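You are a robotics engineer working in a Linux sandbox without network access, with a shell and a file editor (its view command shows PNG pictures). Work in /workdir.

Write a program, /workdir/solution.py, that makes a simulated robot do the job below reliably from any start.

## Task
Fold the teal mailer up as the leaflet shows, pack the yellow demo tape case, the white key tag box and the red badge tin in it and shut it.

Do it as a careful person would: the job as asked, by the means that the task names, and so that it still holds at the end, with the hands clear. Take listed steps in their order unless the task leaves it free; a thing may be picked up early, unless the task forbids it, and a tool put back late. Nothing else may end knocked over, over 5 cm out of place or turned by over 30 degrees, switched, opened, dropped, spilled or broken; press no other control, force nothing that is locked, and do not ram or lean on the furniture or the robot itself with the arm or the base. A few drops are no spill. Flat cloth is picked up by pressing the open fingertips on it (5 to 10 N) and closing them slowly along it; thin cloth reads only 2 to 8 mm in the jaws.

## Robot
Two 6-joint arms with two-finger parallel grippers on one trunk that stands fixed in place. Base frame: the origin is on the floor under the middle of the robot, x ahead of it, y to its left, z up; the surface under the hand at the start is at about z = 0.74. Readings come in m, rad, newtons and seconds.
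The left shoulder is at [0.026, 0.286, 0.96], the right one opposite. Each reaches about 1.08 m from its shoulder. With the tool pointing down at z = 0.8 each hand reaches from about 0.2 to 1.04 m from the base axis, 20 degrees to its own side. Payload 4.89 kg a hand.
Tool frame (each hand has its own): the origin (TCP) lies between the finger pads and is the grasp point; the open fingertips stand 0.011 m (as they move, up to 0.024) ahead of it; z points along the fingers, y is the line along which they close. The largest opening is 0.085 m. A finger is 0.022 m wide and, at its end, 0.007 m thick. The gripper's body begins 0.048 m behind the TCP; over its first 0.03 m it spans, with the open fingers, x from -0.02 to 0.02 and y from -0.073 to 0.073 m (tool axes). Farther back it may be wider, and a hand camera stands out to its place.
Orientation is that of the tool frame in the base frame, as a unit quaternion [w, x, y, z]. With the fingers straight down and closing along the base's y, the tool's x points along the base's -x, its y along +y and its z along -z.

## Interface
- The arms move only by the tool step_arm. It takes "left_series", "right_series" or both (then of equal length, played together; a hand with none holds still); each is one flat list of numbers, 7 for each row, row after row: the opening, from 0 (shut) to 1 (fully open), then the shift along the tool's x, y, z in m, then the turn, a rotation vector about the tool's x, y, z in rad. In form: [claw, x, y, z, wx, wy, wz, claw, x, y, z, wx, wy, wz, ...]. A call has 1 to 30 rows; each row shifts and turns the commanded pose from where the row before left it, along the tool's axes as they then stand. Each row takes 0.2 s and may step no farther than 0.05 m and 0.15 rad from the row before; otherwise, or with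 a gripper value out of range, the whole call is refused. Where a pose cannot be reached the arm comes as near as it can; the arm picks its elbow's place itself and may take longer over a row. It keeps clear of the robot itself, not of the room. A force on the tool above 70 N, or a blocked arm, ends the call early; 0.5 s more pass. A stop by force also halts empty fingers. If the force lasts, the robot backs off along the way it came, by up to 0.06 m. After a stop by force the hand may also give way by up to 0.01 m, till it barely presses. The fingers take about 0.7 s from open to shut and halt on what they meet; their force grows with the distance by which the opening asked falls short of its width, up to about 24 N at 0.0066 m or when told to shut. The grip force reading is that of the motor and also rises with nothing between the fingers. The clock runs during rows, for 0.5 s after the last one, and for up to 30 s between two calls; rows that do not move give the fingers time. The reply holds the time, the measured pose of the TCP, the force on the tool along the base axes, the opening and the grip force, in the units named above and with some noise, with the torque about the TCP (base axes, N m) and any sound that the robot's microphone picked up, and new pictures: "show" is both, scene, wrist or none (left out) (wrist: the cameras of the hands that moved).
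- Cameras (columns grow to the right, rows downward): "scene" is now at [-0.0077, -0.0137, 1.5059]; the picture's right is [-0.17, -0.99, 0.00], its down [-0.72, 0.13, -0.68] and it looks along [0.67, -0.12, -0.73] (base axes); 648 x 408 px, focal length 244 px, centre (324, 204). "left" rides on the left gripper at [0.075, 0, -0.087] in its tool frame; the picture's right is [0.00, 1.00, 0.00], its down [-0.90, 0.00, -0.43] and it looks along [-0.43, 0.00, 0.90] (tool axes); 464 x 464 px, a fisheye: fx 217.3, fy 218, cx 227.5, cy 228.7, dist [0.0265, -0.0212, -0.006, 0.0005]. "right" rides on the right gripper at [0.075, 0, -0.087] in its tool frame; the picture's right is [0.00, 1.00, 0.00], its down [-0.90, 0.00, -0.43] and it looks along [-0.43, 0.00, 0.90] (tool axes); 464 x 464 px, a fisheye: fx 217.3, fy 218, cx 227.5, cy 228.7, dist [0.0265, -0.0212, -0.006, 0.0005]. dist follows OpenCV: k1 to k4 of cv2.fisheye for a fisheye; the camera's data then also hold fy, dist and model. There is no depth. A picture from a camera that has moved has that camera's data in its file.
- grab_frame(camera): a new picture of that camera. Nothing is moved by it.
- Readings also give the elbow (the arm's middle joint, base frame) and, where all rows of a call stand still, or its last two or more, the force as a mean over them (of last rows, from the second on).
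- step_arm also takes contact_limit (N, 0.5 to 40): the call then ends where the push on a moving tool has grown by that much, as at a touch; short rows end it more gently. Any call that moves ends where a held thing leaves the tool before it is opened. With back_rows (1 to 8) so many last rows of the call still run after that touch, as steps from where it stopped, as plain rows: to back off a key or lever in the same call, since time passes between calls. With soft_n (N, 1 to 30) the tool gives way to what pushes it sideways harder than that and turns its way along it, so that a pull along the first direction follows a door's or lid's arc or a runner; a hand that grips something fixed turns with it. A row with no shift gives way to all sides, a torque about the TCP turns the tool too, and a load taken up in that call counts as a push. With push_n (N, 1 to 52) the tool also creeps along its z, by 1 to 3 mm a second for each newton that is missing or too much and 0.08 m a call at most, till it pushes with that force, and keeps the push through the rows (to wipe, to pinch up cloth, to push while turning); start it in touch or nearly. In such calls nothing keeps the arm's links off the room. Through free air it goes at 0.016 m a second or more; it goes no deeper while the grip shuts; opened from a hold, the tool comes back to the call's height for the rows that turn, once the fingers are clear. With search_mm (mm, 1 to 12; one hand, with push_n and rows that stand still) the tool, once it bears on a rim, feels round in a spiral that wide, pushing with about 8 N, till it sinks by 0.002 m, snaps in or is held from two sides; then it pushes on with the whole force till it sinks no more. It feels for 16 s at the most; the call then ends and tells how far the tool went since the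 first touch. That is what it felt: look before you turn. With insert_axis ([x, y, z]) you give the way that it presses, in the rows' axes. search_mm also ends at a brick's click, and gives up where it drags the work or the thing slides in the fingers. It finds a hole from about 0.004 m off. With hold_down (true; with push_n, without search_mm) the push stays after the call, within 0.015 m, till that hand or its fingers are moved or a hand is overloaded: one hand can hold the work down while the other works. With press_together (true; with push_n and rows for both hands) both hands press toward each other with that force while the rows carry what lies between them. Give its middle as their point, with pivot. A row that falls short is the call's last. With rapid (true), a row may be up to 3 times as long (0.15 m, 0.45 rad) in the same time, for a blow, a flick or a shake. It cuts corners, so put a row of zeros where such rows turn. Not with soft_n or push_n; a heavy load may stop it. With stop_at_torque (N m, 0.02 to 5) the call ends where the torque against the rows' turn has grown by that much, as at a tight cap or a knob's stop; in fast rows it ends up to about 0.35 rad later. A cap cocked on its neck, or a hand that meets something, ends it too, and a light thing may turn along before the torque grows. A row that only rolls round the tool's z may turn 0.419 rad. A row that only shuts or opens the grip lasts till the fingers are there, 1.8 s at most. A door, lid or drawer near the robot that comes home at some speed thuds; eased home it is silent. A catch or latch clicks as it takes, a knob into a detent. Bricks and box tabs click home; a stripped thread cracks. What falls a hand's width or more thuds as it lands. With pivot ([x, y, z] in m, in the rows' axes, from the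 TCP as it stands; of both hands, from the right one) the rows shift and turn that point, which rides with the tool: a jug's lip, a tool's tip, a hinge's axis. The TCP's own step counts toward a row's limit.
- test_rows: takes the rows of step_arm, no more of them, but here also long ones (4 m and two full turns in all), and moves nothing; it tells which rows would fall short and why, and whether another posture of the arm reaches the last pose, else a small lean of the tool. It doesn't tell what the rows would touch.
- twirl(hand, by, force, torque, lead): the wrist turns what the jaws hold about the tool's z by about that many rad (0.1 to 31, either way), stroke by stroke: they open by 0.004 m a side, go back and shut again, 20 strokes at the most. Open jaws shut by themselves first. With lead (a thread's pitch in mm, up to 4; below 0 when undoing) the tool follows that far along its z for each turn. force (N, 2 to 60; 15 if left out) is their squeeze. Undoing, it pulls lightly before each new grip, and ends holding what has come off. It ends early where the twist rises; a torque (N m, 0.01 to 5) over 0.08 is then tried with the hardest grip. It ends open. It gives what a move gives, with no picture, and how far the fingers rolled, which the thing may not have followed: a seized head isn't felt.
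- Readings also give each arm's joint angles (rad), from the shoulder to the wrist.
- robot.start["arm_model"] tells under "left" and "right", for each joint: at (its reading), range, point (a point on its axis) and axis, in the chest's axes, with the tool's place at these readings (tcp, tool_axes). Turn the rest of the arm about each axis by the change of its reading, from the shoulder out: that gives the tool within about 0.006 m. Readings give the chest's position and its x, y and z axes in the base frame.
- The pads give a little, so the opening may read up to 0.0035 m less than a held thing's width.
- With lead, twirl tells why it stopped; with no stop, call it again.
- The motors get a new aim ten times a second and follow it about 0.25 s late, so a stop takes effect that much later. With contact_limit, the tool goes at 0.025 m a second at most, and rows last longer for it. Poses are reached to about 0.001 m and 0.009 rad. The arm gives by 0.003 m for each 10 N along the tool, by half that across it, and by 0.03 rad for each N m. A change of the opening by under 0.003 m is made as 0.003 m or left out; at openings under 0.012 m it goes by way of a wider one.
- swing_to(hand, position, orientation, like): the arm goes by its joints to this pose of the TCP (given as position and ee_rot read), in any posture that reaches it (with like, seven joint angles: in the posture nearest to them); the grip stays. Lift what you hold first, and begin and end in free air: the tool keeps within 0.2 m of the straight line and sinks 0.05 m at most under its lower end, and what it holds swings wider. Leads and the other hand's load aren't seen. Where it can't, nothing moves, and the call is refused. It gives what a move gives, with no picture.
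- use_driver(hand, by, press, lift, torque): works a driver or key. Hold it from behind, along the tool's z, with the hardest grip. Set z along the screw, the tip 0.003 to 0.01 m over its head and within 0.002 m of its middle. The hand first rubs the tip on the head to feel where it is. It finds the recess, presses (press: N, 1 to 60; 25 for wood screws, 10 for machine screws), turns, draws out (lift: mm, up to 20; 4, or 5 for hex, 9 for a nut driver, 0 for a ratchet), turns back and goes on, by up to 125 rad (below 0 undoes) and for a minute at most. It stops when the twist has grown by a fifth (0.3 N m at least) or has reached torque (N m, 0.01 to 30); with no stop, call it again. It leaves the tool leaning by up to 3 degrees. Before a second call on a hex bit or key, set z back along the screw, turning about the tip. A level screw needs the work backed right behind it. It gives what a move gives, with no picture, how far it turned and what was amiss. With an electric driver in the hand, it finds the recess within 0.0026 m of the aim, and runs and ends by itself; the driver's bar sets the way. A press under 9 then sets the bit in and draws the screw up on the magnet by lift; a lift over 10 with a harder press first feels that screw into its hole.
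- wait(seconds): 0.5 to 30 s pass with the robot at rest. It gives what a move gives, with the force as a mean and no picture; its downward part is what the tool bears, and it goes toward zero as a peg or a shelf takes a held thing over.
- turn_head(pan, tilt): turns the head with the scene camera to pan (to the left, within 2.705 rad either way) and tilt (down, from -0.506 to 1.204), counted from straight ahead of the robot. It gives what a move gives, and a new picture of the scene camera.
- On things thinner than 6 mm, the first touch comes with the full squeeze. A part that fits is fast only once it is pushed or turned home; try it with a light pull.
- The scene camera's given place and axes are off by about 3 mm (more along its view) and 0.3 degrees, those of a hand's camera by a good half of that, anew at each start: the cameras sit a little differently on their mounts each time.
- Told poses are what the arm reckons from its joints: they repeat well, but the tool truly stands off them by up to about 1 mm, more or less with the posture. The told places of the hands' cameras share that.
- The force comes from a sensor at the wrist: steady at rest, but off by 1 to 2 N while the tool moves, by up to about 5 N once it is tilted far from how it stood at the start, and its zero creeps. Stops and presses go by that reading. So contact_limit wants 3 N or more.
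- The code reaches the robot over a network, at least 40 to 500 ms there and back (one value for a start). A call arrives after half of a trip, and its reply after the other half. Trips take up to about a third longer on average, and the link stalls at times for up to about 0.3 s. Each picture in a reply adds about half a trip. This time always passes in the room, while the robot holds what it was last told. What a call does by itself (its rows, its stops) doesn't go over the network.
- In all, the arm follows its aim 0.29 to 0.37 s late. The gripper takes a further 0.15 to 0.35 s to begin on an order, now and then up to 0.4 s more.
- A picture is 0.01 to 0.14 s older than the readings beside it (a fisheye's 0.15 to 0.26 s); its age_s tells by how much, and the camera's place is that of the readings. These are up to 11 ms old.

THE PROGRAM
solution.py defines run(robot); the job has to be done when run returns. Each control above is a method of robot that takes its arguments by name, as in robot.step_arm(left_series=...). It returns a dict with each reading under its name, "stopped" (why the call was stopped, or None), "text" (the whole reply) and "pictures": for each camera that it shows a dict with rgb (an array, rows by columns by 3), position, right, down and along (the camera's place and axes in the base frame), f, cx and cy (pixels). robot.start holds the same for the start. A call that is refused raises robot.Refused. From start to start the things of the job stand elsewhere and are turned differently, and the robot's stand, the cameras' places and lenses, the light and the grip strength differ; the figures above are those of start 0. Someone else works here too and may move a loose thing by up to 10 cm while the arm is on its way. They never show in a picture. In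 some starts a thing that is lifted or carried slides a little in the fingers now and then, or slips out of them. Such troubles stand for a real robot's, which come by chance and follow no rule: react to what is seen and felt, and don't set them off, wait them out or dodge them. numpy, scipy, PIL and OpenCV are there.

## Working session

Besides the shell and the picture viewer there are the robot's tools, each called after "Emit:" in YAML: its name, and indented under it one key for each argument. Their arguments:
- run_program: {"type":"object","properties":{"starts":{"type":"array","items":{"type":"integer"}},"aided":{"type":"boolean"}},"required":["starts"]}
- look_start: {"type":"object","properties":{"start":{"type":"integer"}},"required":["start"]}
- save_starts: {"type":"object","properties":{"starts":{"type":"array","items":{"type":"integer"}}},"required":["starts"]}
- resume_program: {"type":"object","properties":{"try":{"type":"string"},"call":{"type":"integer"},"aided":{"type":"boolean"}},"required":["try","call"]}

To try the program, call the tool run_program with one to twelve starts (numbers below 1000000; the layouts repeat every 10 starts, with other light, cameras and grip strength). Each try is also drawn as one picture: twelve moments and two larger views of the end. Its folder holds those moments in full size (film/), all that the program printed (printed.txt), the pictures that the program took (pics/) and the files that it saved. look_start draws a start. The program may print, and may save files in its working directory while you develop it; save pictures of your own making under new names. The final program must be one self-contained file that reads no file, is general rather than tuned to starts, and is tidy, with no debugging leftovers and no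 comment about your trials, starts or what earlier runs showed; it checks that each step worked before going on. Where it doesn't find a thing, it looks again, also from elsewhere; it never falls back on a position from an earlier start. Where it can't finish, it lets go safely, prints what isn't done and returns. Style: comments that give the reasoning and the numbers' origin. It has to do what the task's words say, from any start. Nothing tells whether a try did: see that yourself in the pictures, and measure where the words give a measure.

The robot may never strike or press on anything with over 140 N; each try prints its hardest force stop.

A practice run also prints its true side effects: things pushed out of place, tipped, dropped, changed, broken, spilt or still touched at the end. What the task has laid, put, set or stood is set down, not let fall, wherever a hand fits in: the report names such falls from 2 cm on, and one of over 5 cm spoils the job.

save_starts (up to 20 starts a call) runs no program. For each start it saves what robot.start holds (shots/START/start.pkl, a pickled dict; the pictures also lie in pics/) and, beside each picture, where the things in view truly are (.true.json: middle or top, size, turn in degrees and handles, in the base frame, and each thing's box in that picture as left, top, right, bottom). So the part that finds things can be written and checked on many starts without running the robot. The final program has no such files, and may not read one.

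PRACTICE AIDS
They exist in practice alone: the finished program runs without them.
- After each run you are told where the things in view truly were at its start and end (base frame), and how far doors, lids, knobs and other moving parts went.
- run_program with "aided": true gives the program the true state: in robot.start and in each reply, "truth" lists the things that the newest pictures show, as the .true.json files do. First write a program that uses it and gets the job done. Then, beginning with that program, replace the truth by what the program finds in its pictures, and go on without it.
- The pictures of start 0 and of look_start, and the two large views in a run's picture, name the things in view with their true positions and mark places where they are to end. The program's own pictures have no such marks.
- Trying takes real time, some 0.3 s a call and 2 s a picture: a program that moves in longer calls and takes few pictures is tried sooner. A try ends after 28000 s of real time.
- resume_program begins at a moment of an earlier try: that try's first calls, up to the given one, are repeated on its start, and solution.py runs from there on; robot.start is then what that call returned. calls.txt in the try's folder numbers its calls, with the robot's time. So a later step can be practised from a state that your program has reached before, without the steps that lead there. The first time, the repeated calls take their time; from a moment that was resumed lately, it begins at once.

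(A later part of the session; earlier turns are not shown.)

```bash
cd /workdir && cat src/a_model.py src/c_motion.py
```

```text
"""Fold the teal mailer, pack the three things in it and shut it.

Lengths are in mm and angles in degrees. The mailer's frame has its origin on the table under the middle of
the base panel, u to the right, v toward the lid (away from the robot) and w up.

The plan follows the leaflet. A flat panel cannot be pinched off the table, so the blank is first drawn to the
table's near edge, where a finger gets under it. Folded card springs back, so each crease is overbent and held
for a while. The mailer weighs next to nothing: one hand holds it while the other folds.
"""
import contextlib
import itertools
import re
from dataclasses import dataclass, replace

import cv2
import numpy as np
from scipy.spatial.transform import Rotation


class Trouble(Exception):
    """A step did not work out as it should."""


class Slipped(Trouble):
    """What a hand held is gone from its jaws."""


# ---------------------------------------------------------------------------------------------------- geometry

def vec(*values):
    return np.array(values, float)


def cos(angle):
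    return np.cos(np.radians(angle))


def sin(angle):
    return np.sin(np.radians(angle))


def unit(v):
    return np.asarray(v, float) / np.linalg.norm(v)


def turn(angle, axis=(0, 0, 1)):
    return Rotation.from_rotvec(unit(axis) * np.radians(angle)).as_matrix()


def blend(first, second, share):
    """The orientation that lies this share of the way from the first to the second."""
    way = Rotation.from_matrix(first.T @ second).as_rotvec()
    return first @ Rotation.from_rotvec(way * np.clip(share, 0, 1)).as_matrix()


def wrap(angle, low, span=360):
    return (angle - low) % span + low


def densely(corners, spacing):
    """Points along a closed outline, which a fisheye shows as curved."""
    corners = np.asarray(corners, float)
    return np.vstack([np.linspace(a, b, int(np.linalg.norm(b - a) / spacing) + 1, endpoint=False)
                      for a, b in zip(corners, np.roll(corners, -1, 0))])


class Frame:
    """A level frame: its origin in the base frame and its turn about the vertical."""

    def __init__(self, x, y, z, yaw):
        self.origin, self.yaw, self.axes = vec(x, y, z), yaw, turn(yaw)

    def to_base(self, points):
        return self.origin + np.asarray(points, float) @ self.axes.T

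    def from_base(self, points):
        return (np.asarray(points, float) - self.origin) @ self.axes

    def moved(self, u, v, w=0, yaw=0):
        return Frame(*self.to_base((u, v, w)), self.yaw + yaw)

    def offset(self, other):
        """The move that takes this frame to the other."""
        return vec(*self.from_base(other.origin), wrap(other.yaw - self.yaw, -180))

    def agrees(self, other, within, angle):
        u, v, _, yaw = self.offset(other)
        return np.hypot(u, v) < within and abs(yaw) < angle


TABLE = 740     # about; the fingertips measure it before anything depends on it

# The blank, measured in pictures of it lying flat; the card's thickness is what the jaws read on it.
CARD = 2.8
HALF_U, HALF_V = 93.3, 59.0     # the creases round the base
LID_HINGE, LID_DEPTH = 72.7, 114.7
WALL_U = 89.8                   # middle of a finished side wall: outer wall, ears and inner wall
CASE, KEY_BOX, TIN, BOARD = (109, 69, 17), (74, 40, 17), (54, 54, 18), (140, 260, 9)
SIDES = {'left': -1, 'right': 1}


def blank_panels():
    """name: (parent, a point on its crease, the way from the crease into the panel, outline)"""
    def box(u0, u1, v0, v1):
        return [(u0, v0), (u1, v0), (u1, v1), (u0, v1)]

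    ear = [(90.5, 62.5), (142, 62.5), (146, 66), (146, 111.5), (121, 126), (90.5, 127)]
    wing = [(82, 134), (92, 135), (105, 141), (120, 152), (133, 166), (144, 182), (144, 215), (82, 238)]
    flap = [(77.5, 245), (77.5, 293), (72.5, 305), (60.5, 310)]
    panels = {
        'base': (None, None, None, box(-HALF_U, HALF_U, -HALF_V, HALF_V)),
        'front wall': ('base', (0, -HALF_V), (0, -1), box(-90.5, 90.5, -HALF_V, -130)),
        'back wall': ('base', (0, HALF_V), (0, 1), box(-90.5, 90.5, HALF_V, 130.3)),
        'lid': ('back wall', (0, 130.3), (0, 1), box(-82, 82, 130.3, 245)),
        'flap': ('lid', (0, 245), (0, 1), flap + [(-u, v) for u, v in flap[::-1]]),
    }
    for side, s in SIDES.items():
        for name, parent, crease, outline in (
                ('front ear', 'front wall', 90.5, [(u, -v) for u, v in ear]),
                ('back ear', 'back wall', 90.5, ear),
                ('wing', 'lid', 82, wing),
                ('outer wall', 'base', HALF_U, box(HALF_U, 164.3, -60.5, 60.5)),
                ('wall top', f'{side} outer wall', 164.3, box(164.3, 171.3, -55.5, 55.5)),
                ('inner wall', f'{side} wall top', 171.3, box(171.3, 242, -54.5, 54.5))):
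            panels[f'{side} {name}'] = (parent, (s * crease, 0), (s, 0), [(s * u, v) for u, v in outline])
    return panels


PANELS = blank_panels()
OUTLINES = {name: densely([(u, v, 0) for u, v in panel[3]], 25) for name, panel in PANELS.items()}


def mailer_faces(folds):
    """Each panel's outline and normal in the mailer's frame, with the creases at these angles."""
    placed = {'base': (np.eye(3), vec(0, 0, CARD / 2))}
    for name, (parent, point, way, _) in PANELS.items():
        if parent:
            bend, point = turn(folds.get(name, 0), (way[1], -way[0], 0)), vec(*point, 0)
            axes, shift = placed[parent]
            placed[name] = axes @ bend, shift + axes @ (point - bend @ point)
    return [(OUTLINES[name] @ axes.T + shift, axes[:, 2]) for name, (axes, shift) in placed.items()]


@dataclass
class Lying:
    """How a thing lies: the frame under its middle, and its extent along that frame's axes."""
    frame: Frame
    size: tuple

    def covers(self, point, margin=0):
        return bool(np.all(np.abs(self.frame.from_base(point)[:2]) < vec(*self.size[:2]) / 2 + margin))

    def corners(self):
        signs = np.array(list(itertools.product((-0.5, 0.5), (-0.5, 0.5), (0, 1))))
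        return self.frame.to_base(signs * self.size)

    def top(self):
        return self.frame.origin[2] + self.size[2]

    def overlaps(self, other):
        """Whether the two, seen from above, come within 3 mm of each other."""
        outline = densely(self.corners()[[0, 2, 6, 4]], 4)
        return self.covers(other.frame.origin) or any(other.covers(point, 3) for point in outline)

    def distance(self, points):
        """From the nearest of these points; below 0 if one is inside."""
        beyond = np.abs(self.frame.from_base(points) - (0, 0, self.size[2] / 2)) - vec(*self.size) / 2
        return (np.linalg.norm(np.maximum(beyond, 0), axis=1) + np.minimum(beyond.max(1), 0)).min()


# ------------------------------------------------------------------------------------------------------ moving

OPEN = 85
UP, FRONT = vec(0, 0, 1), vec(0, -1, 0)


def tool(body, camera=FRONT):
    """Tool axes with the hand's body lying this way from its fingertips, and its camera toward that side."""
    z = -unit(body)
    x = unit(camera - z * (z @ camera))
    return np.stack([x, np.cross(z, x), z], 1)


def leaning(lean, azimuth=-90):
    """Tool axes with the camera at this azimuth from u and the body leaning toward it; the jaws stay level."""
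    way = vec(cos(azimuth), sin(azimuth), 0)
    return tool(way * sin(lean) + UP * cos(lean), way)


def leaning_aside(lean, side):
    """Tool axes with the body leaning to the left (side -1) or right (1), and the camera toward the robot."""
    return tool((side * sin(lean), 0, cos(lean)))


def tip_ahead(gap):
    """How far the fingertips stand ahead of the TCP: they swing on links, from 11 mm when open to 24 mm."""
    return np.sqrt(57.5 ** 2 - (gap / 2 - 5.7) ** 2) - 33


@dataclass
class Pose:
    """The middle between the fingertips, the tool's axes and the width between the pads.

    It is given in its own frame or, without one, in the frame that the hands are working in."""
    tip: np.ndarray
    axes: np.ndarray
    gap: float = 0
    frame: Frame = None

    def shifted(self, *by):
        return replace(self, tip=self.tip + vec(*by))

    def backed(self, by):
        return self.shifted(*(-by * self.axes[:, 2]))

    def opened(self, gap):
        return replace(self, gap=gap)

    def hull(self):
        """Points on the outside of the hand and its camera, in the pose's frame."""
        # Height over the fingertips, half width and half span of pads, links and body, from wrist pictures.
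        height, width, span = np.array([
            (0, 11, self.gap / 2 + 7.5), (12, 12, self.gap / 2 + 7.5), (18, 12, self.gap / 2 + 13),
            (40, 12, self.gap / 2 + 15), (47, 13, self.gap / 2 + 30), (60, 20, self.gap / 2 + 31),
            (85, 30, self.gap / 8 + 60), (110, 39, 45), (200, 42, 42)]).T
        rings = [(0, h, np.interp(h, height, width), np.interp(h, height, span)) for h in range(0, 200, 5)]
        rings += [(67, h, 28, 22) for h in range(90, 150, 8)]
        points = np.vstack([densely([(x - a, -b, -h), (x + a, -b, -h), (x + a, b, -h), (x - a, b, -h)], 5)
                            for x, h, a, b in rings])
        return self.tip + points @ self.axes.T


class Crease:
    """A crease of the mailer: a point on it, and the ways its panel runs at 0 and at 90 degrees."""

    def __init__(self, point, flat, raised):
        self.point, self.flat, self.raised = vec(*point), vec(*flat), vec(*raised)

    def push(self, angle, out, axes, along=(0, 0, 0), off=0):
        """The pose in which shut fingertips bear on the panel's outer face, `out` from the crease."""
        normal = self.flat * sin(angle) - self.raised * cos(angle)
        spot = self.point + along + out * (self.flat * cos(angle) + self.raised * sin(angle))
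        # The fingertips' end is a rectangle of 22 by 15 mm, which touches with its nearest edge or corner.
        half, facing = vec(11, 7.5), normal @ axes[:, :2]
        inward = axes[:, :2] @ (half * np.clip(4 * facing, -1, 1))
        return Pose(spot + inward + normal * (CARD / 2 + off + half @ np.abs(facing) - inward @ normal), axes)


class Hand:
    """One gripper. The robot's rows are steps from the commanded pose, so that pose is kept here."""

    def __init__(self, arms, name):
        self.arms, self.name, self.side = arms, name, SIDES[name]
        joint = arms.reply['arm_model'][name]['point'][0]
        self.first_axis = 1000 * (arms.reply['chest position'] + vec(*joint) @ arms.reply['chest axes'])[:2]
        self.gap = min(self.opening(), OPEN)
        self.gripping = self.pressing = False
        self.held = 0       # the width that the jaws read on what they hold
        self.tcp, self.axes = self.measured()

    def reading(self, name):
        return np.array(self.arms.reply[f'{self.name}_{name}'], float)

    def opening(self):
        return 1000 * float(self.reading('finger_gap'))

    def force(self):
        return self.reading('contact_force')

    def measured(self):
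        return 1000 * self.reading('position'), Rotation.from_quat(np.roll(self.reading('ee_rot'), -1)).as_matrix()

    @property
    def pose(self):
        frame = self.arms.frame
        tip = frame.from_base(self.tcp + self.axes[:, 2] * tip_ahead(self.gap))
        return Pose(tip, frame.axes.T @ self.axes, self.gap)

    def aim(self, pose):
        """A pose as the TCP, the axes and the gap in the base frame. Jaws that grip keep their gap."""
        frame, gap = pose.frame or self.arms.frame, self.gap if self.gripping else pose.gap
        axes = frame.axes @ pose.axes
        return frame.to_base(pose.tip) - axes[:, 2] * tip_ahead(gap), axes, gap

    def rows(self, aims, step):
        """The aims split into rows of at most `step` mm and 8 degrees, just within the robot's limit."""
        rows, tcp, axes = [], self.tcp, self.axes
        for next_tcp, next_axes, gap in aims:
            angle = np.degrees(Rotation.from_matrix(axes.T @ next_axes).magnitude())
            count = int(max(np.linalg.norm(next_tcp - tcp) / step, angle / 8) + 0.999) or 1
            rows += [(tcp + (next_tcp - tcp) * i / count, blend(axes, next_axes, i / count), gap)
                     for i in range(1, count + 1)]
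            tcp, axes = next_tcp, next_axes
        return rows

    def series(self, rows):
        numbers, tcp, axes = [], self.tcp, self.axes
        for next_tcp, next_axes, gap in rows:
            numbers += [0 if self.gripping else gap / OPEN, *((next_tcp - tcp) @ axes / 1000),
                        *Rotation.from_matrix(axes.T @ next_axes).as_rotvec()]
            tcp, axes = next_tcp, next_axes
        return [float(number) for number in numbers]

    def go(self, *path, step=45, rest=0):
        self.arms.go({self: path}, step, rest)

    def feel(self, pose, limit=4, step=2):
        """Goes slowly toward the pose; tells whether the hand met something on the way."""
        return self.arms.go({self: [pose]}, step, contact_limit=limit)

    def press(self, force):
        """Presses straight down, and keeps pressing while the other hand works."""
        still = self.series([(self.tcp, self.axes, self.gap)] * 6)
        self.arms.call('step_arm', **{f'{self.name}_series': still}, push_n=force, hold_down=True,
                       insert_axis=[float(x) for x in -UP @ self.axes])
        self.tcp, self.axes = self.measured()
        self.pressing = True

    def ease_off(self):
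        """Lifts a pressing hand till it is free: only then is its measured pose the commanded one again."""
        for _ in range(5):
            if not self.pressing:
                break
            rows = [(self.tcp + UP * rise, self.axes, self.gap) for rise in (11, 22, 22)]
            self.arms.call('step_arm', **{f'{self.name}_series': self.series(rows)})
            self.tcp, self.axes = self.measured()
            self.pressing = bool(self.arms.reply['stopped']) or self.force()[2] > 4
        self.pressing = False

    def grip(self, width):
        """Shuts the jaws on something of this width; tells whether that is what they have."""
        pose = self.pose
        self.gap, self.gripping = width, True
        self.go(pose, rest=4)
        # The pads' give makes the reading up to 3.5 mm short; on card it is true.
        if max(width / 2, width - 5) < self.opening() < width + 3:
            self.held = self.opening()
        return bool(self.held)

    def release(self, gap):
        pose = self.pose
        self.gripping, self.held = False, 0
        self.go(pose.opened(min(gap, OPEN)), rest=4)

    def reaches(self, *path):
        rows = self.rows([self.aim(pose) for pose in path], 300)
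        test = self.arms.robot.test_rows(**{f'{self.name}_series': self.series(rows[-30:])})
        return 'every row is in reach' in test['text']


class Arms:
    """Both hands, with the frame that they work in and what the robot last told."""

    def __init__(self, robot):
        self.robot, self.reply, self.clicks = robot, robot.start, 0
        self.frame = Frame(0, 0, TABLE, -90)
        self.hands = self.left, self.right = Hand(self, 'left'), Hand(self, 'right')

    def other(self, hand):
        return self.left if hand is self.right else self.right

    def call(self, control, **arguments):
        try:
            self.reply = getattr(self.robot, control)(**arguments)
        except self.robot.Refused as refusal:
            raise Trouble(f'the robot refused a move: {refusal}') from refusal
        self.clicks += ''.join(re.findall(r'heard:.*', self.reply['text'])).count('click')

    def wait(self, seconds):
        self.call('wait', seconds=seconds)

    def look(self, *hands):
        """New views from these hands, taken once they are at rest, as a picture is up to 0.26 s old."""
        self.wait(0.5)
        return [View(self.robot.grab_frame(camera=hand.name)['pictures'][hand.name]) for hand in hands]

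    def go(self, paths, step=45, rest=0, **options):
        """Takes each hand through its poses, then rests for some rows. Tells whether a touch ended the move."""
        for hand in paths:
            hand.ease_off()
        plans = {hand: hand.rows([hand.aim(pose) for pose in path], step) for hand, path in paths.items()}
        for _ in range(20):
            length = max(map(len, plans.values()), default=0) + rest
            if not length:
                return False
            plans, rest = {hand: rows + rows[-1:] * (length - len(rows)) for hand, rows in plans.items()}, 0
            self.call('step_arm', **{f'{hand.name}_series': hand.series(rows[:30]) for hand, rows in plans.items()},
                      **options)
            text, stopped = self.reply['text'], self.reply['stopped']
            touched, short = 'as much as was asked' in text, 'out of reach' in text
            done = int(re.search(r'row (\d+)', text)[1]) if stopped or short else min(length, 30)
            if (stopped or short) and not touched:
                self.wait(0.5)      # stopped at speed, the arm swings back to where it is now commanded
            for hand, rows in plans.items():
                hand.tcp, hand.axes, hand.gap = rows[done - 1]
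                if stopped or short:
                    hand.tcp, hand.axes = hand.measured()
            self.check_holds(paths)
            if touched:
                return True
            if short and done == length:
                raise Trouble('a hand cannot reach its place')
            # A light thing that shifts against the fingers stops the call too; then the move goes on.
            if stopped and not short and 'left the tool' not in text:
                raise Trouble('a hand ran into something')
            # So it does after a row on the way that is out of reach, by cutting that corner.
            onward = min(done + 2, length - 1) if short else done - bool(stopped)
            plans = {hand: hand.rows(rows[onward:], 45) for hand, rows in plans.items()}
        raise Trouble('the arms keep being stopped')

    def check_holds(self, moving):
        """A hand that only steadies the mailer may lose it without harm; it takes hold again before the next try."""
        for hand in self.hands:
            if hand.held and hand.opening() < max(hand.held / 2, hand.held - 6):
                hand.held = 0
                if hand in moving:
                    raise Slipped(f'the {hand.name} hand lost its hold')
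```

```bash
cd /workdir && sed -n 1,420p src/d_job.py
```

```text
# ----------------------------------------------------------------------------------------------------- the job

HIGH = 280      # fingertips at this height clear the mailer with its lid up, which is 252 mm high
SURE = 0.6      # things that are where they are thought to be score 0.75 or more
WALL_GRIP = 9   # what the jaws read on a finished side wall: outer wall, ears and inner wall
SET_TIME = 6    # seconds in which an overbent crease takes its set; it then rests at 0.59 of the angle


def slanted(angle):
    """The way along the lid or its flap, once that has turned forward from upright by this angle."""
    return vec(0, -sin(angle), cos(angle))


def outward(angle):
    """The outer normal of such a panel."""
    return vec(0, cos(angle), sin(angle))


class Job:
    """The steps of the job. The hands work in the mailer's frame, which each look at the mailer brings up to date."""

    def __init__(self, robot):
        self.arms = Arms(robot)
        self.hands = self.left, self.right = self.arms.hands
        self.edge = self.board = self.work_spot = None
        self.folds = {}
        self.last_seen = {}
        self.packed = {}                # each thing's offset from the mailer's frame, and its extent

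    @property
    def frame(self):
        return self.arms.frame

    def steps(self):
        return [('find the mailer, the table edge and the order board', self.survey),
                ('draw the blank to the table edge', self.place_blank),
                ('fold up the back and front walls', self.fold_end_walls),
                ('fold in the ears', self.fold_ears),
                ('fold and lock the side walls', self.fold_side_walls),
                *((f'pack the {thing.name}', lambda thing=thing: self.pack(thing)) for thing in THINGS),
                ('fold the wings and the flap of the lid', self.fold_lid_panels),
                ('shut the lid', self.shut_lid)]

    # ---- finding the mailer

    def overviews(self):
        """Views of the table from both hands, from one place after another."""
        for x, y in ((750, 0), (820, -100), (680, 100), (680, -100), (820, 100)):
            place = Frame(x, y, self.frame.origin[2], -90)
            self.arms.go({hand: [Pose(vec(180 * hand.side, 0, HIGH), tool(UP), OPEN, place)] for hand in self.hands})
            yield self.arms.look(*self.hands)

    def blank_in(self, views):
        """Takes over the flat blank's frame from these views, if they show it."""
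        frame, _ = fit_mailer(views, search_blank(views, self.frame.origin[2]), {})
        if found := mailer_match(views, frame, {}) > 0.8:
            self.arms.frame = frame
        return found

    def find_blank(self):
        if not self.blank_in(self.arms.look(*self.hands)) and not any(map(self.blank_in, self.overviews())):
            raise Trouble('the flat blank is not to be seen')

    def survey(self):
        found, level = False, self.frame.origin[2]
        for views in self.overviews():
            found = self.blank_in(views) or found
            first, second = (find_table_edge(view, level) for view in views)
            if first and second and abs(first.offset(second)[1]) < 15:
                self.edge = first.moved(*first.offset(second) / 2)
            area = Frame(*views[0].place[:2] + (80, 0), level + BOARD[2], -90)
            for thing in THINGS:
                certainty, lying = thing.search(views[:1], area, (250, 250))
                if certainty > SURE:
                    self.last_seen[thing] = lying
            if self.last_seen and not self.board:
                x, y, _ = np.median([lying.frame.origin for lying in self.last_seen.values()], 0)
                self.board = find_board(views[0], Frame(x, y, level, -90))
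            if found and self.edge and self.board:
                break
        else:
            raise Trouble('one of them is not to be seen')
        # The front wall hangs over the edge, and the left panel, which reaches 244 mm out, stays 30 mm off the board.
        rightmost = self.edge.from_base(self.board.corners())[:, 0].max()
        self.work_spot = self.edge.moved(rightmost + 244 + 30, 38)

    def lookout(self, hand):
        """Beside the mailer and clear of it however it is folded, with the camera between front and back wall."""
        return Pose(vec(215 * hand.side, 60, 160), tool((0.4 * hand.side, 0, 1)))

    def look_out(self, hands, further=0):
        self.arms.go({hand: [self.lookout(hand).backed(further)] for hand in hands})
        return self.arms.look(*hands)

    def inspect(self, *creases, hands=None):
        """Brings the mailer's frame, and the angles of these creases, up to date."""
        hands = hands or [hand for hand in self.hands if not hand.gripping]
        high = {'flap', 'left wing', 'right wing'} & set(creases)
        for further in (130, 0, 70) if high else (0, 130, 70):
            views = self.look_out(hands, further)
            if (self.mailer_in(views, self.frame, creases)
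                    or self.mailer_in(views, search_mailer(views, self.frame, self.folds), creases)):
                return
        raise Trouble('the mailer is not where or as it should be')

    def mailer_in(self, views, near, creases):
        """Takes over the mailer's frame and folds from these views, if they show it near that frame."""
        for view, lying in itertools.product(views, self.contents(near)):
            view.disregard(lying)
        # The lid is the largest panel in view, so its lean is always fitted. Till the side walls are locked it
        # leans with the back wall.
        loose = sorted({'lid' if 'lid' in self.folds else 'back wall', *creases})
        # Jaws that grip a wall have set the mailer's turn, and its place but for the way along that wall.
        free = next(((*(np.abs(hand.pose.axes[:2, 1]) < 0.5), 0) for hand in self.hands
                     if 0 < hand.held < WALL_GRIP + 3 and near is self.frame), (1, 1, 1))
        frame, folds = fit_mailer(views, near, self.folds, loose, free)
        if mailer_match(views, frame, folds) < 0.8:
            return False
        # Seen from both sides the mailer's place is good to 2 mm. From one side, where shift and turn look alike,
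        # it is good to 8 mm, and only tells whether the mailer has moved.
        if len(views) > 1 or not self.frame.agrees(frame, 10, 4):
            self.arms.frame = frame
        self.folds = folds
        return True

    def tell_apart(self, hands, creases, *states):
        """Gives these creases the angles of the state that the mailer looks most like."""
        views = self.look_out(hands)
        self.folds = max(({**self.folds, **dict(zip(creases, angles))} for angles in states),
                         key=lambda folds: mailer_score(views, self.frame, folds))

    def fold(self, crease, rest, least, action):
        """Repeats the action till the crease, which should come to rest at `rest`, is seen at `least` or more."""
        for _ in range(3):
            action()
            self.folds[crease] = rest
            self.inspect(crease)
            if self.folds[crease] >= least:
                return
        raise Trouble(f'the {crease} does not stay folded')

    # ---- the flat blank

    def place_blank(self):
        """Fingertips slip on the card, so the blank is drawn by the inner corners between its ears and side panels."""
        for _ in range(8):
            if self.frame.agrees(self.work_spot, 8, 2.5):
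                return
            # With the tool nearly upright a hand reaches 935 mm from its arm's first axis.
            beyond = np.linalg.norm(self.frame.to_base((-162, 79, 0))[:2] - self.left.first_axis) - 935
            if beyond > 0:
                self.swing_blank(beyond)
            else:
                self.draw_blank()
            self.find_blank()
        raise Trouble('the blank does not come to its place')

    def blank_stayed(self, *hands):
        views = self.arms.look(*hands)
        frame, _ = fit_mailer(views, self.frame, {})
        return self.frame.agrees(frame, 7, 3) and mailer_match(views, frame, {}) > 0.8

    def swing_blank(self, beyond):
        """The right hand draws the far left corner toward its goal till the left hand can reach it."""
        hand, axes, hook = self.right, tool((0.04, -0.2, 1)), vec(-155, 72, 0)
        clear = Pose(hook + (-7, 7, 0), axes)
        hand.go(clear.shifted(0, 0, 90), clear.shifted(0, 0, 20))
        if hand.feel(clear.shifted(0, 0, -15), 3.5) and self.blank_stayed(hand):
            hooked = Pose(hook + UP * (hand.pose.tip[2] - 0.5), axes)
            way = (self.frame.from_base(self.work_spot.to_base(hook)) - hook) * (1, 1, 0)
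            way = unit(way) * min(1.3 * beyond + 20, np.linalg.norm(way) - 30)
            # The finger turns as the blank will, whose friction acts at a point (146, -15) from the corner
            # with a radius of gyration of 140 mm.
            swing = -np.degrees((146 * way[1] + 15 * way[0]) / (140 ** 2 + 146 ** 2 + 15 ** 2))
            drawn = Pose(hooked.tip + way, turn(swing) @ axes)
            hand.go(hooked, drawn, step=10)
            hand.go(drawn.shifted(*turn(swing) @ (-4, 4, 3)))
        hand.go(hand.pose.shifted(0, 0, 90), Pose(hand.pose.tip * (1, 1, 0) + (160, 20, 160), tool(UP)))

    def draw_blank(self):
        """Both hands draw the blank to its place; one that is too near is first pushed back by its front corners."""
        pull = all(self.work_spot.from_base(self.frame.to_base((u, 72, 0)))[1] > 72 for u in (-155, 155))
        end, goal = (1, self.work_spot) if pull else (-1, self.work_spot.moved(0, 30))

        def corner(hand, clear, height, frame=None):
            axes = leaning(6 if hand is self.left else 0)   # the left hand has the longer way
            return Pose(vec(hand.side * (154.5 + clear), end * (72 + clear), height), axes, 0, frame)

        self.arms.go({hand: [corner(hand, 7, 110)] for hand in self.hands})
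        planned = self.frame
        if not self.blank_in(self.arms.look(*self.hands)) or not planned.agrees(self.frame, 20, 5):
            return
        self.arms.go({hand: [corner(hand, 7, 20)] for hand in self.hands})
        touched = [hand.feel(corner(hand, 7, -15 if pull else -5), 3.5) for hand in self.hands]
        heights = {hand: hand.pose.tip[2] for hand in self.hands}
        if all(touched) and np.ptp(list(heights.values())) < 2.5:
            rise = np.mean(list(heights.values())) - 0.3    # the pads' edges touch before their middle
            self.arms.frame = self.frame.moved(0, 0, rise)
            heights = {hand: height - rise for hand, height in heights.items()}
        if self.blank_stayed(*self.hands):
            u, v, _, yaw = self.frame.offset(goal)
            length = np.hypot(u, v) + 2.7 * abs(yaw)        # the corners stand 2.7 mm a degree from the middle
            # The turn is done early, and a bow to the right keeps the swinging panels off the board.
            way = [self.frame.moved(u * t + min(30, abs(yaw)) * sin(180 * t), v * t, 0, yaw * min(1, 1.3 * t))
                   for t in [0, 0, *np.linspace(0, 1, int(length / 7) + 2)]]
            self.arms.go({hand: [corner(hand, 0, heights[hand] - 0.5, frame) for frame in way]
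                          for hand in self.hands}, rest=2)
            self.arms.frame = way[-1]
        self.arms.go({hand: [corner(hand, 5, heights[hand] + 2), corner(hand, 5, 110)] for hand in self.hands})

    # ---- front and back walls

    def pin(self, hand, u, v, axes, force):
        """Holds the flat card down with shut fingertips."""
        hand.go(Pose(vec(u, v, 20), axes))
        if not hand.feel(Pose(vec(u, v, -2), axes)):
            raise Trouble('there is no card to hold down')
        hand.press(force)

    def fold_end_walls(self):
        # A folded wall sags by 8 degrees in time, and the ear of a back wall that leans out jams the side wall.
        self.fold('back wall', 98, 92, self.raise_back_wall)
        self.fold('front wall', 88, 76, self.raise_front_wall)

    def raise_back_wall(self):
        """The base is pinned while the wall comes up, then a side panel, to leave room for overbending."""
        left, right, crease = self.left, self.right, Crease((0, HALF_V, CARD / 2), (0, 1, 0), UP)
        low, steep = tool((0.9, -0.03, 0.43), UP), tool((0.45, 0.35, 0.82), vec(-1, 0, 0))
        on_base, on_side = tool((-0.25, -0.7, 1)), tool((-0.35, -0.1, 1), vec(-1, 0, 0))

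        def lifting(angle, out=218, u=45):
            return crease.push(angle, out, blend(low, steep, (angle - 70) / 45), (u, 0, 0))

        def overbending(angle):
            # Past 135 degrees the finger slides toward the crease and so pushes straight down; friction holds that.
            return crease.push(angle, np.interp(angle, (118, 135, 160), (70, 64, 48)), steep, (-15, 0, 0))

        if self.folds.get('back wall', 0) < 25:
            # Pressing the overhanging front wall tips the far end up, and the right finger slips under the flap.
            self.place_blank()
            lever = Pose(vec(-20, -115, 14), tool((-0.25, -0.5, 1)))
            self.arms.go({left: [lever.shifted(0, 0, 96), lever],
                          right: [Pose(vec(125, 280, 120), low), Pose(vec(110, 280, 18), low)]})
            left.go(lever.shifted(0, 0, -31), step=4, rest=2)
            right.go(Pose(vec(45, 280, 18), low), step=12)
            left.go(lever, step=5)
            left.go(lever.shifted(0, 15, 36), Pose(vec(10, -5, 45), on_base))
            self.pin(left, 10, -5, on_base, 32)
            right.go(*map(lifting, range(10, 121, 10)), step=15, rest=6)
            right.go(*map(lifting, range(110, 49, -10)), step=20)
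            left.go(Pose(vec(-30, -30, 60), on_base))
        else:
            under = min(50, self.folds['back wall'] - 12)
            right.go(Pose(vec(260, 60, 140), low), lifting(under, u=230), lifting(under), lifting(50))
        left.go(Pose(vec(-192, -3, 45), on_side))
        self.pin(left, -190, -3, on_side, 38)
        right.go(*map(lifting, range(60, 101, 10)), lifting(108, 218, 40), lifting(114, 190, 30),
                 lifting(116, 130, 15), lifting(118, 70, -10), step=15)
        right.go(*map(overbending, (126, 135, 145, 158, 166, 174)), step=4, rest=3)     # the arm gives by 17 degrees
        self.arms.wait(SET_TIME + 1)
        right.go(*map(overbending, (160, 150, 145, 135, 125, 115)), Pose(vec(10, 90, 62), steep),
                 Pose(vec(60, 140, 70), steep), step=8)
        right.go(Pose(vec(220, 130, 140), steep), step=20)
        right.go(Pose(vec(260, 60, 140), tool((0.35, 0, 1), vec(-1, -1, 0))))
        self.folds.update({f'{side} back ear': -40 for side in SIDES})     # the side panels have pushed them back

    def raise_front_wall(self):
        """As the back wall, but the finger comes from below the table's edge."""
        left, right, crease = self.left, self.right, Crease((-30, -HALF_V, CARD / 2), FRONT, UP)
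        low, middle, steep = tool((-0.3, -0.65, 1)), tool((-0.3, -0.45, 1)), tool((-0.35, -0.25, 1))
        holding = tool((0.35, -0.12, 1))

        def lifting(angle):
            # While the wall is low it rests on the finger's back, so the tips stay below it.
            return crease.push(angle, 58, blend(low, middle, (angle - 40) / 50), off=max(0, 55 - angle) / 3.5)

        def overbending(angle):
            out = np.interp(angle, (90, 118, 135, 160), (58, 67, 63, 48))
            return crease.push(angle, out, blend(middle, steep, (angle - 90) / 50))

        if self.edge.from_base(self.frame.origin)[1] > 70:
            raise Trouble('the front wall no longer hangs over the table edge')
        self.arms.go({left: [Pose(vec(-100, -160, 90), low), Pose(vec(-35, -160, 40), low)],
                      right: [Pose(vec(215, -35, 120), holding), Pose(vec(70, -35, 30), holding)]})
        self.pin(right, 58, -13, holding, 30)       # the hand's body passes just in front of the lid's wing
        left.go(Pose(vec(-35, -150, -22), low), Pose(vec(-35, -126, -24), low), step=15)
        left.go(*map(lifting, range(0, 96, 5)), step=8, rest=3)
        left.go(*map(lifting, range(90, 39, -10)), step=10)
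        right.go(Pose(vec(60, -15, 25), holding), Pose(vec(190, -15, 25), holding))
        self.pin(right, 190, -3, holding, 38)
        left.go(*map(lifting, range(50, 91, 10)), step=8)
        left.go(*map(overbending, (100, 110, 118, 126, 135, 145, 158)), step=5, rest=2)
        self.arms.wait(SET_TIME + 1)
        left.go(*map(overbending, (150, 145, 135, 125, 110, 95, 80)), Pose(vec(-35, -115, 70), middle), step=8)
        left.go(Pose(vec(-60, -115, 120), middle))
        self.folds.update({f'{side} front ear': -11 for side in SIDES})

    # ---- holding the mailer by a wall

    def take_wall(self, hand, grasp, width, approach):
        """Has this hand hold the mailer, unless it does so already, and frees the other one for work."""
        if (other := self.arms.other(hand)).gripping:
            self.leave_wall(other)
        if hand.held:
            return
        for attempt in range(3):
            if attempt or hand.gripping:
                self.leave_wall(hand)
            hand.go(*approach)
            if not hand.feel(grasp, 6, step=5) and hand.grip(width):
                self.inspect()
                return
        raise Trouble('a wall of the mailer cannot be gripped')

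    def take_front_wall(self, hand):
        s = hand.side
        grasp = Pose(vec(33 * s, -HALF_V, 46), tool((0.3 * s, 0, 1), vec(s, 0, 0)), 42)
        self.take_wall(hand, grasp, CARD, (replace(grasp, tip=vec(200 * s, -45, 150)), grasp.shifted(42 * s, -3, 94),
                                           grasp.shifted(11 * s, -2, 40)))

    def take_side_wall(self, hand):
        """The body leans toward the robot, out of the way of the lid's wing."""
        s = hand.side
        grasp = Pose(vec(WALL_U * s, -30, 50), leaning(15), 28)
        self.take_wall(hand, grasp, WALL_GRIP, (grasp.shifted(110 * s, -20, 100), grasp.backed(50), grasp.backed(35)))

    def leave_wall(self, hand):
        hand.release(30)
        hand.go(hand.pose.backed(65), step=25)
        hand.go(replace(hand.pose, tip=vec(220 * hand.side, -35, 145)))
        self.inspect()

    def slide_mailer(self, holder, goal):
        for _ in range(3):
            self.take_front_wall(holder)
            grasp, step = holder.pose, 8 / max(8, *np.abs(self.frame.offset(goal)))
            way = [self.frame.moved(*self.frame.offset(goal) * (t, t, 0, t)) for t in (*np.arange(0, 1, step), 1)]
            try:
                holder.go(*(replace(grasp, frame=frame) for frame in way), rest=2)
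            except Slipped:
                self.arms.frame = self.frame.moved(*(holder.pose.tip - grasp.tip)[:2])
            else:
                self.arms.frame = way[-1]
                return
        raise Trouble('the mailer keeps slipping out of the fingers')

    # ---- ears and side walls

    def fold_ears(self):
        """Ears on the gripped wall sag by 16 degrees, and one that sticks out wedges on the rising side wall."""
        for hand in (self.right, self.left):
            self.fold(f'{hand.name} front ear', 98, 75, lambda: self.overbend_ear(hand, -1, -36, 168))
            self.fold(f'{hand.name} back ear', 87, 70, lambda: self.overbend_ear(hand, 1, -62, 152))

    def overbend_ear(self, hand, end, start, utmost):
        """The finger works 15 mm up the ear, where its push does not bend the wall."""
        self.take_front_wall(self.arms.other(hand))
        s = hand.side
        crease = Crease((90.5 * s, HALF_V * end, CARD / 2), (s, 0, 0), (0, -end, 0))

        def axes(angle):
            """The hand comes to lean away from the ear's wall, and at the back from the lid's wing too."""
            return tool((s, (0.15 if end < 0 else -0.3) * np.clip(angle / 90, 0, 1), 0.95))

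        def at(angle, off=0):
            return crease.push(angle, 44, axes(angle), 15 * UP, off)

        behind = at(start, 8)
        hand.go(Pose(vec(215 * s, 0, 110), axes(0)), Pose(vec(200 * s, behind.tip[1] + 15 * end, 80), axes(0)),
                behind.shifted(10 * s, 15 * end, 0), behind)
        hand.go(*map(at, np.linspace(start, utmost, 14)), step=8)
        self.arms.wait(SET_TIME)
        hand.go(*map(at, np.linspace(utmost, 77, 6)), Pose(vec(150 * s, 15 * end, 50), axes(77)), step=12)

    def fold_side_walls(self):
        for hand in self.hands:
            self.lock_side_wall(hand)
        # The mailer goes fully onto the table, to where the left hand reaches into it and the right one has room.
        x, y, z = self.work_spot.origin
        self.slide_mailer(self.left, Frame(x + 60, y, z, self.work_spot.yaw))
        self.slide_mailer(self.left, Frame(max(x + 60, 685), max(y, -200), z, self.work_spot.yaw))
        self.leave_wall(self.left)

    def lock_side_wall(self, hand):
        """Rolls the side panel over the ears and squeezes it; a press on its top then clicks its tabs home."""
        creases = [f'{hand.name} {part}' for part in ('outer wall', 'wall top', 'inner wall')]
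        above, clicks = Pose(vec(WALL_U * hand.side, 0, 92), tool(UP), 40), self.arms.clicks
        for _ in range(4):
            # With 18 mm of table left before the middle, a finger gets under the front third of the side panels.
            self.slide_mailer(self.arms.other(hand), self.work_spot.moved(0, -20))
            outer = self.folds.get(creases[0], 0)
            if outer < 75:
                self.roll_side_wall(hand, flat=outer < 30)
            else:
                hand.go(above.shifted(110 * hand.side, 0, 40), above)
                hand.go(above.shifted(0, 0, -73), step=8)
            hand.grip(WALL_GRIP)
            hand.release(40)
            hand.go(above)
            # A panel that has not caught has dropped back, or has sprung half open.
            self.tell_apart([hand], creases, (10, 15, 0), (45, 38, 68), (90, 90, 90))
            if self.folds[creases[0]] == 90:
                self.press_side_wall(hand)
                if self.arms.clicks >= clicks + 2:
                    # The locked wall clamps the ears, and they square up the end walls.
                    self.folds.update({'front wall': 90, 'back wall': 89, 'lid': 0})
                    return
        raise Trouble(f'the {hand.name} side wall does not click home')

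    def press_side_wall(self, hand):
        """Leaning inward, the fingertips bear on the inner wall, whose tabs have to go down."""
        s = hand.side
        on_top = Pose(vec(88.5 * s, 0, 88), leaning_aside(8, -s))
        hand.go(Pose(vec(200 * s, 0, 140), tool(UP)), on_top.shifted(0, 0, 25), on_top, rest=3)
        if hand.feel(on_top.shifted(0, 0, -18)):
            hand.press(20)
        hand.go(on_top.shifted(0, 0, 25), Pose(vec(200 * s, 0, 140), tool(UP)))

    def roll_side_wall(self, hand, flat):
```

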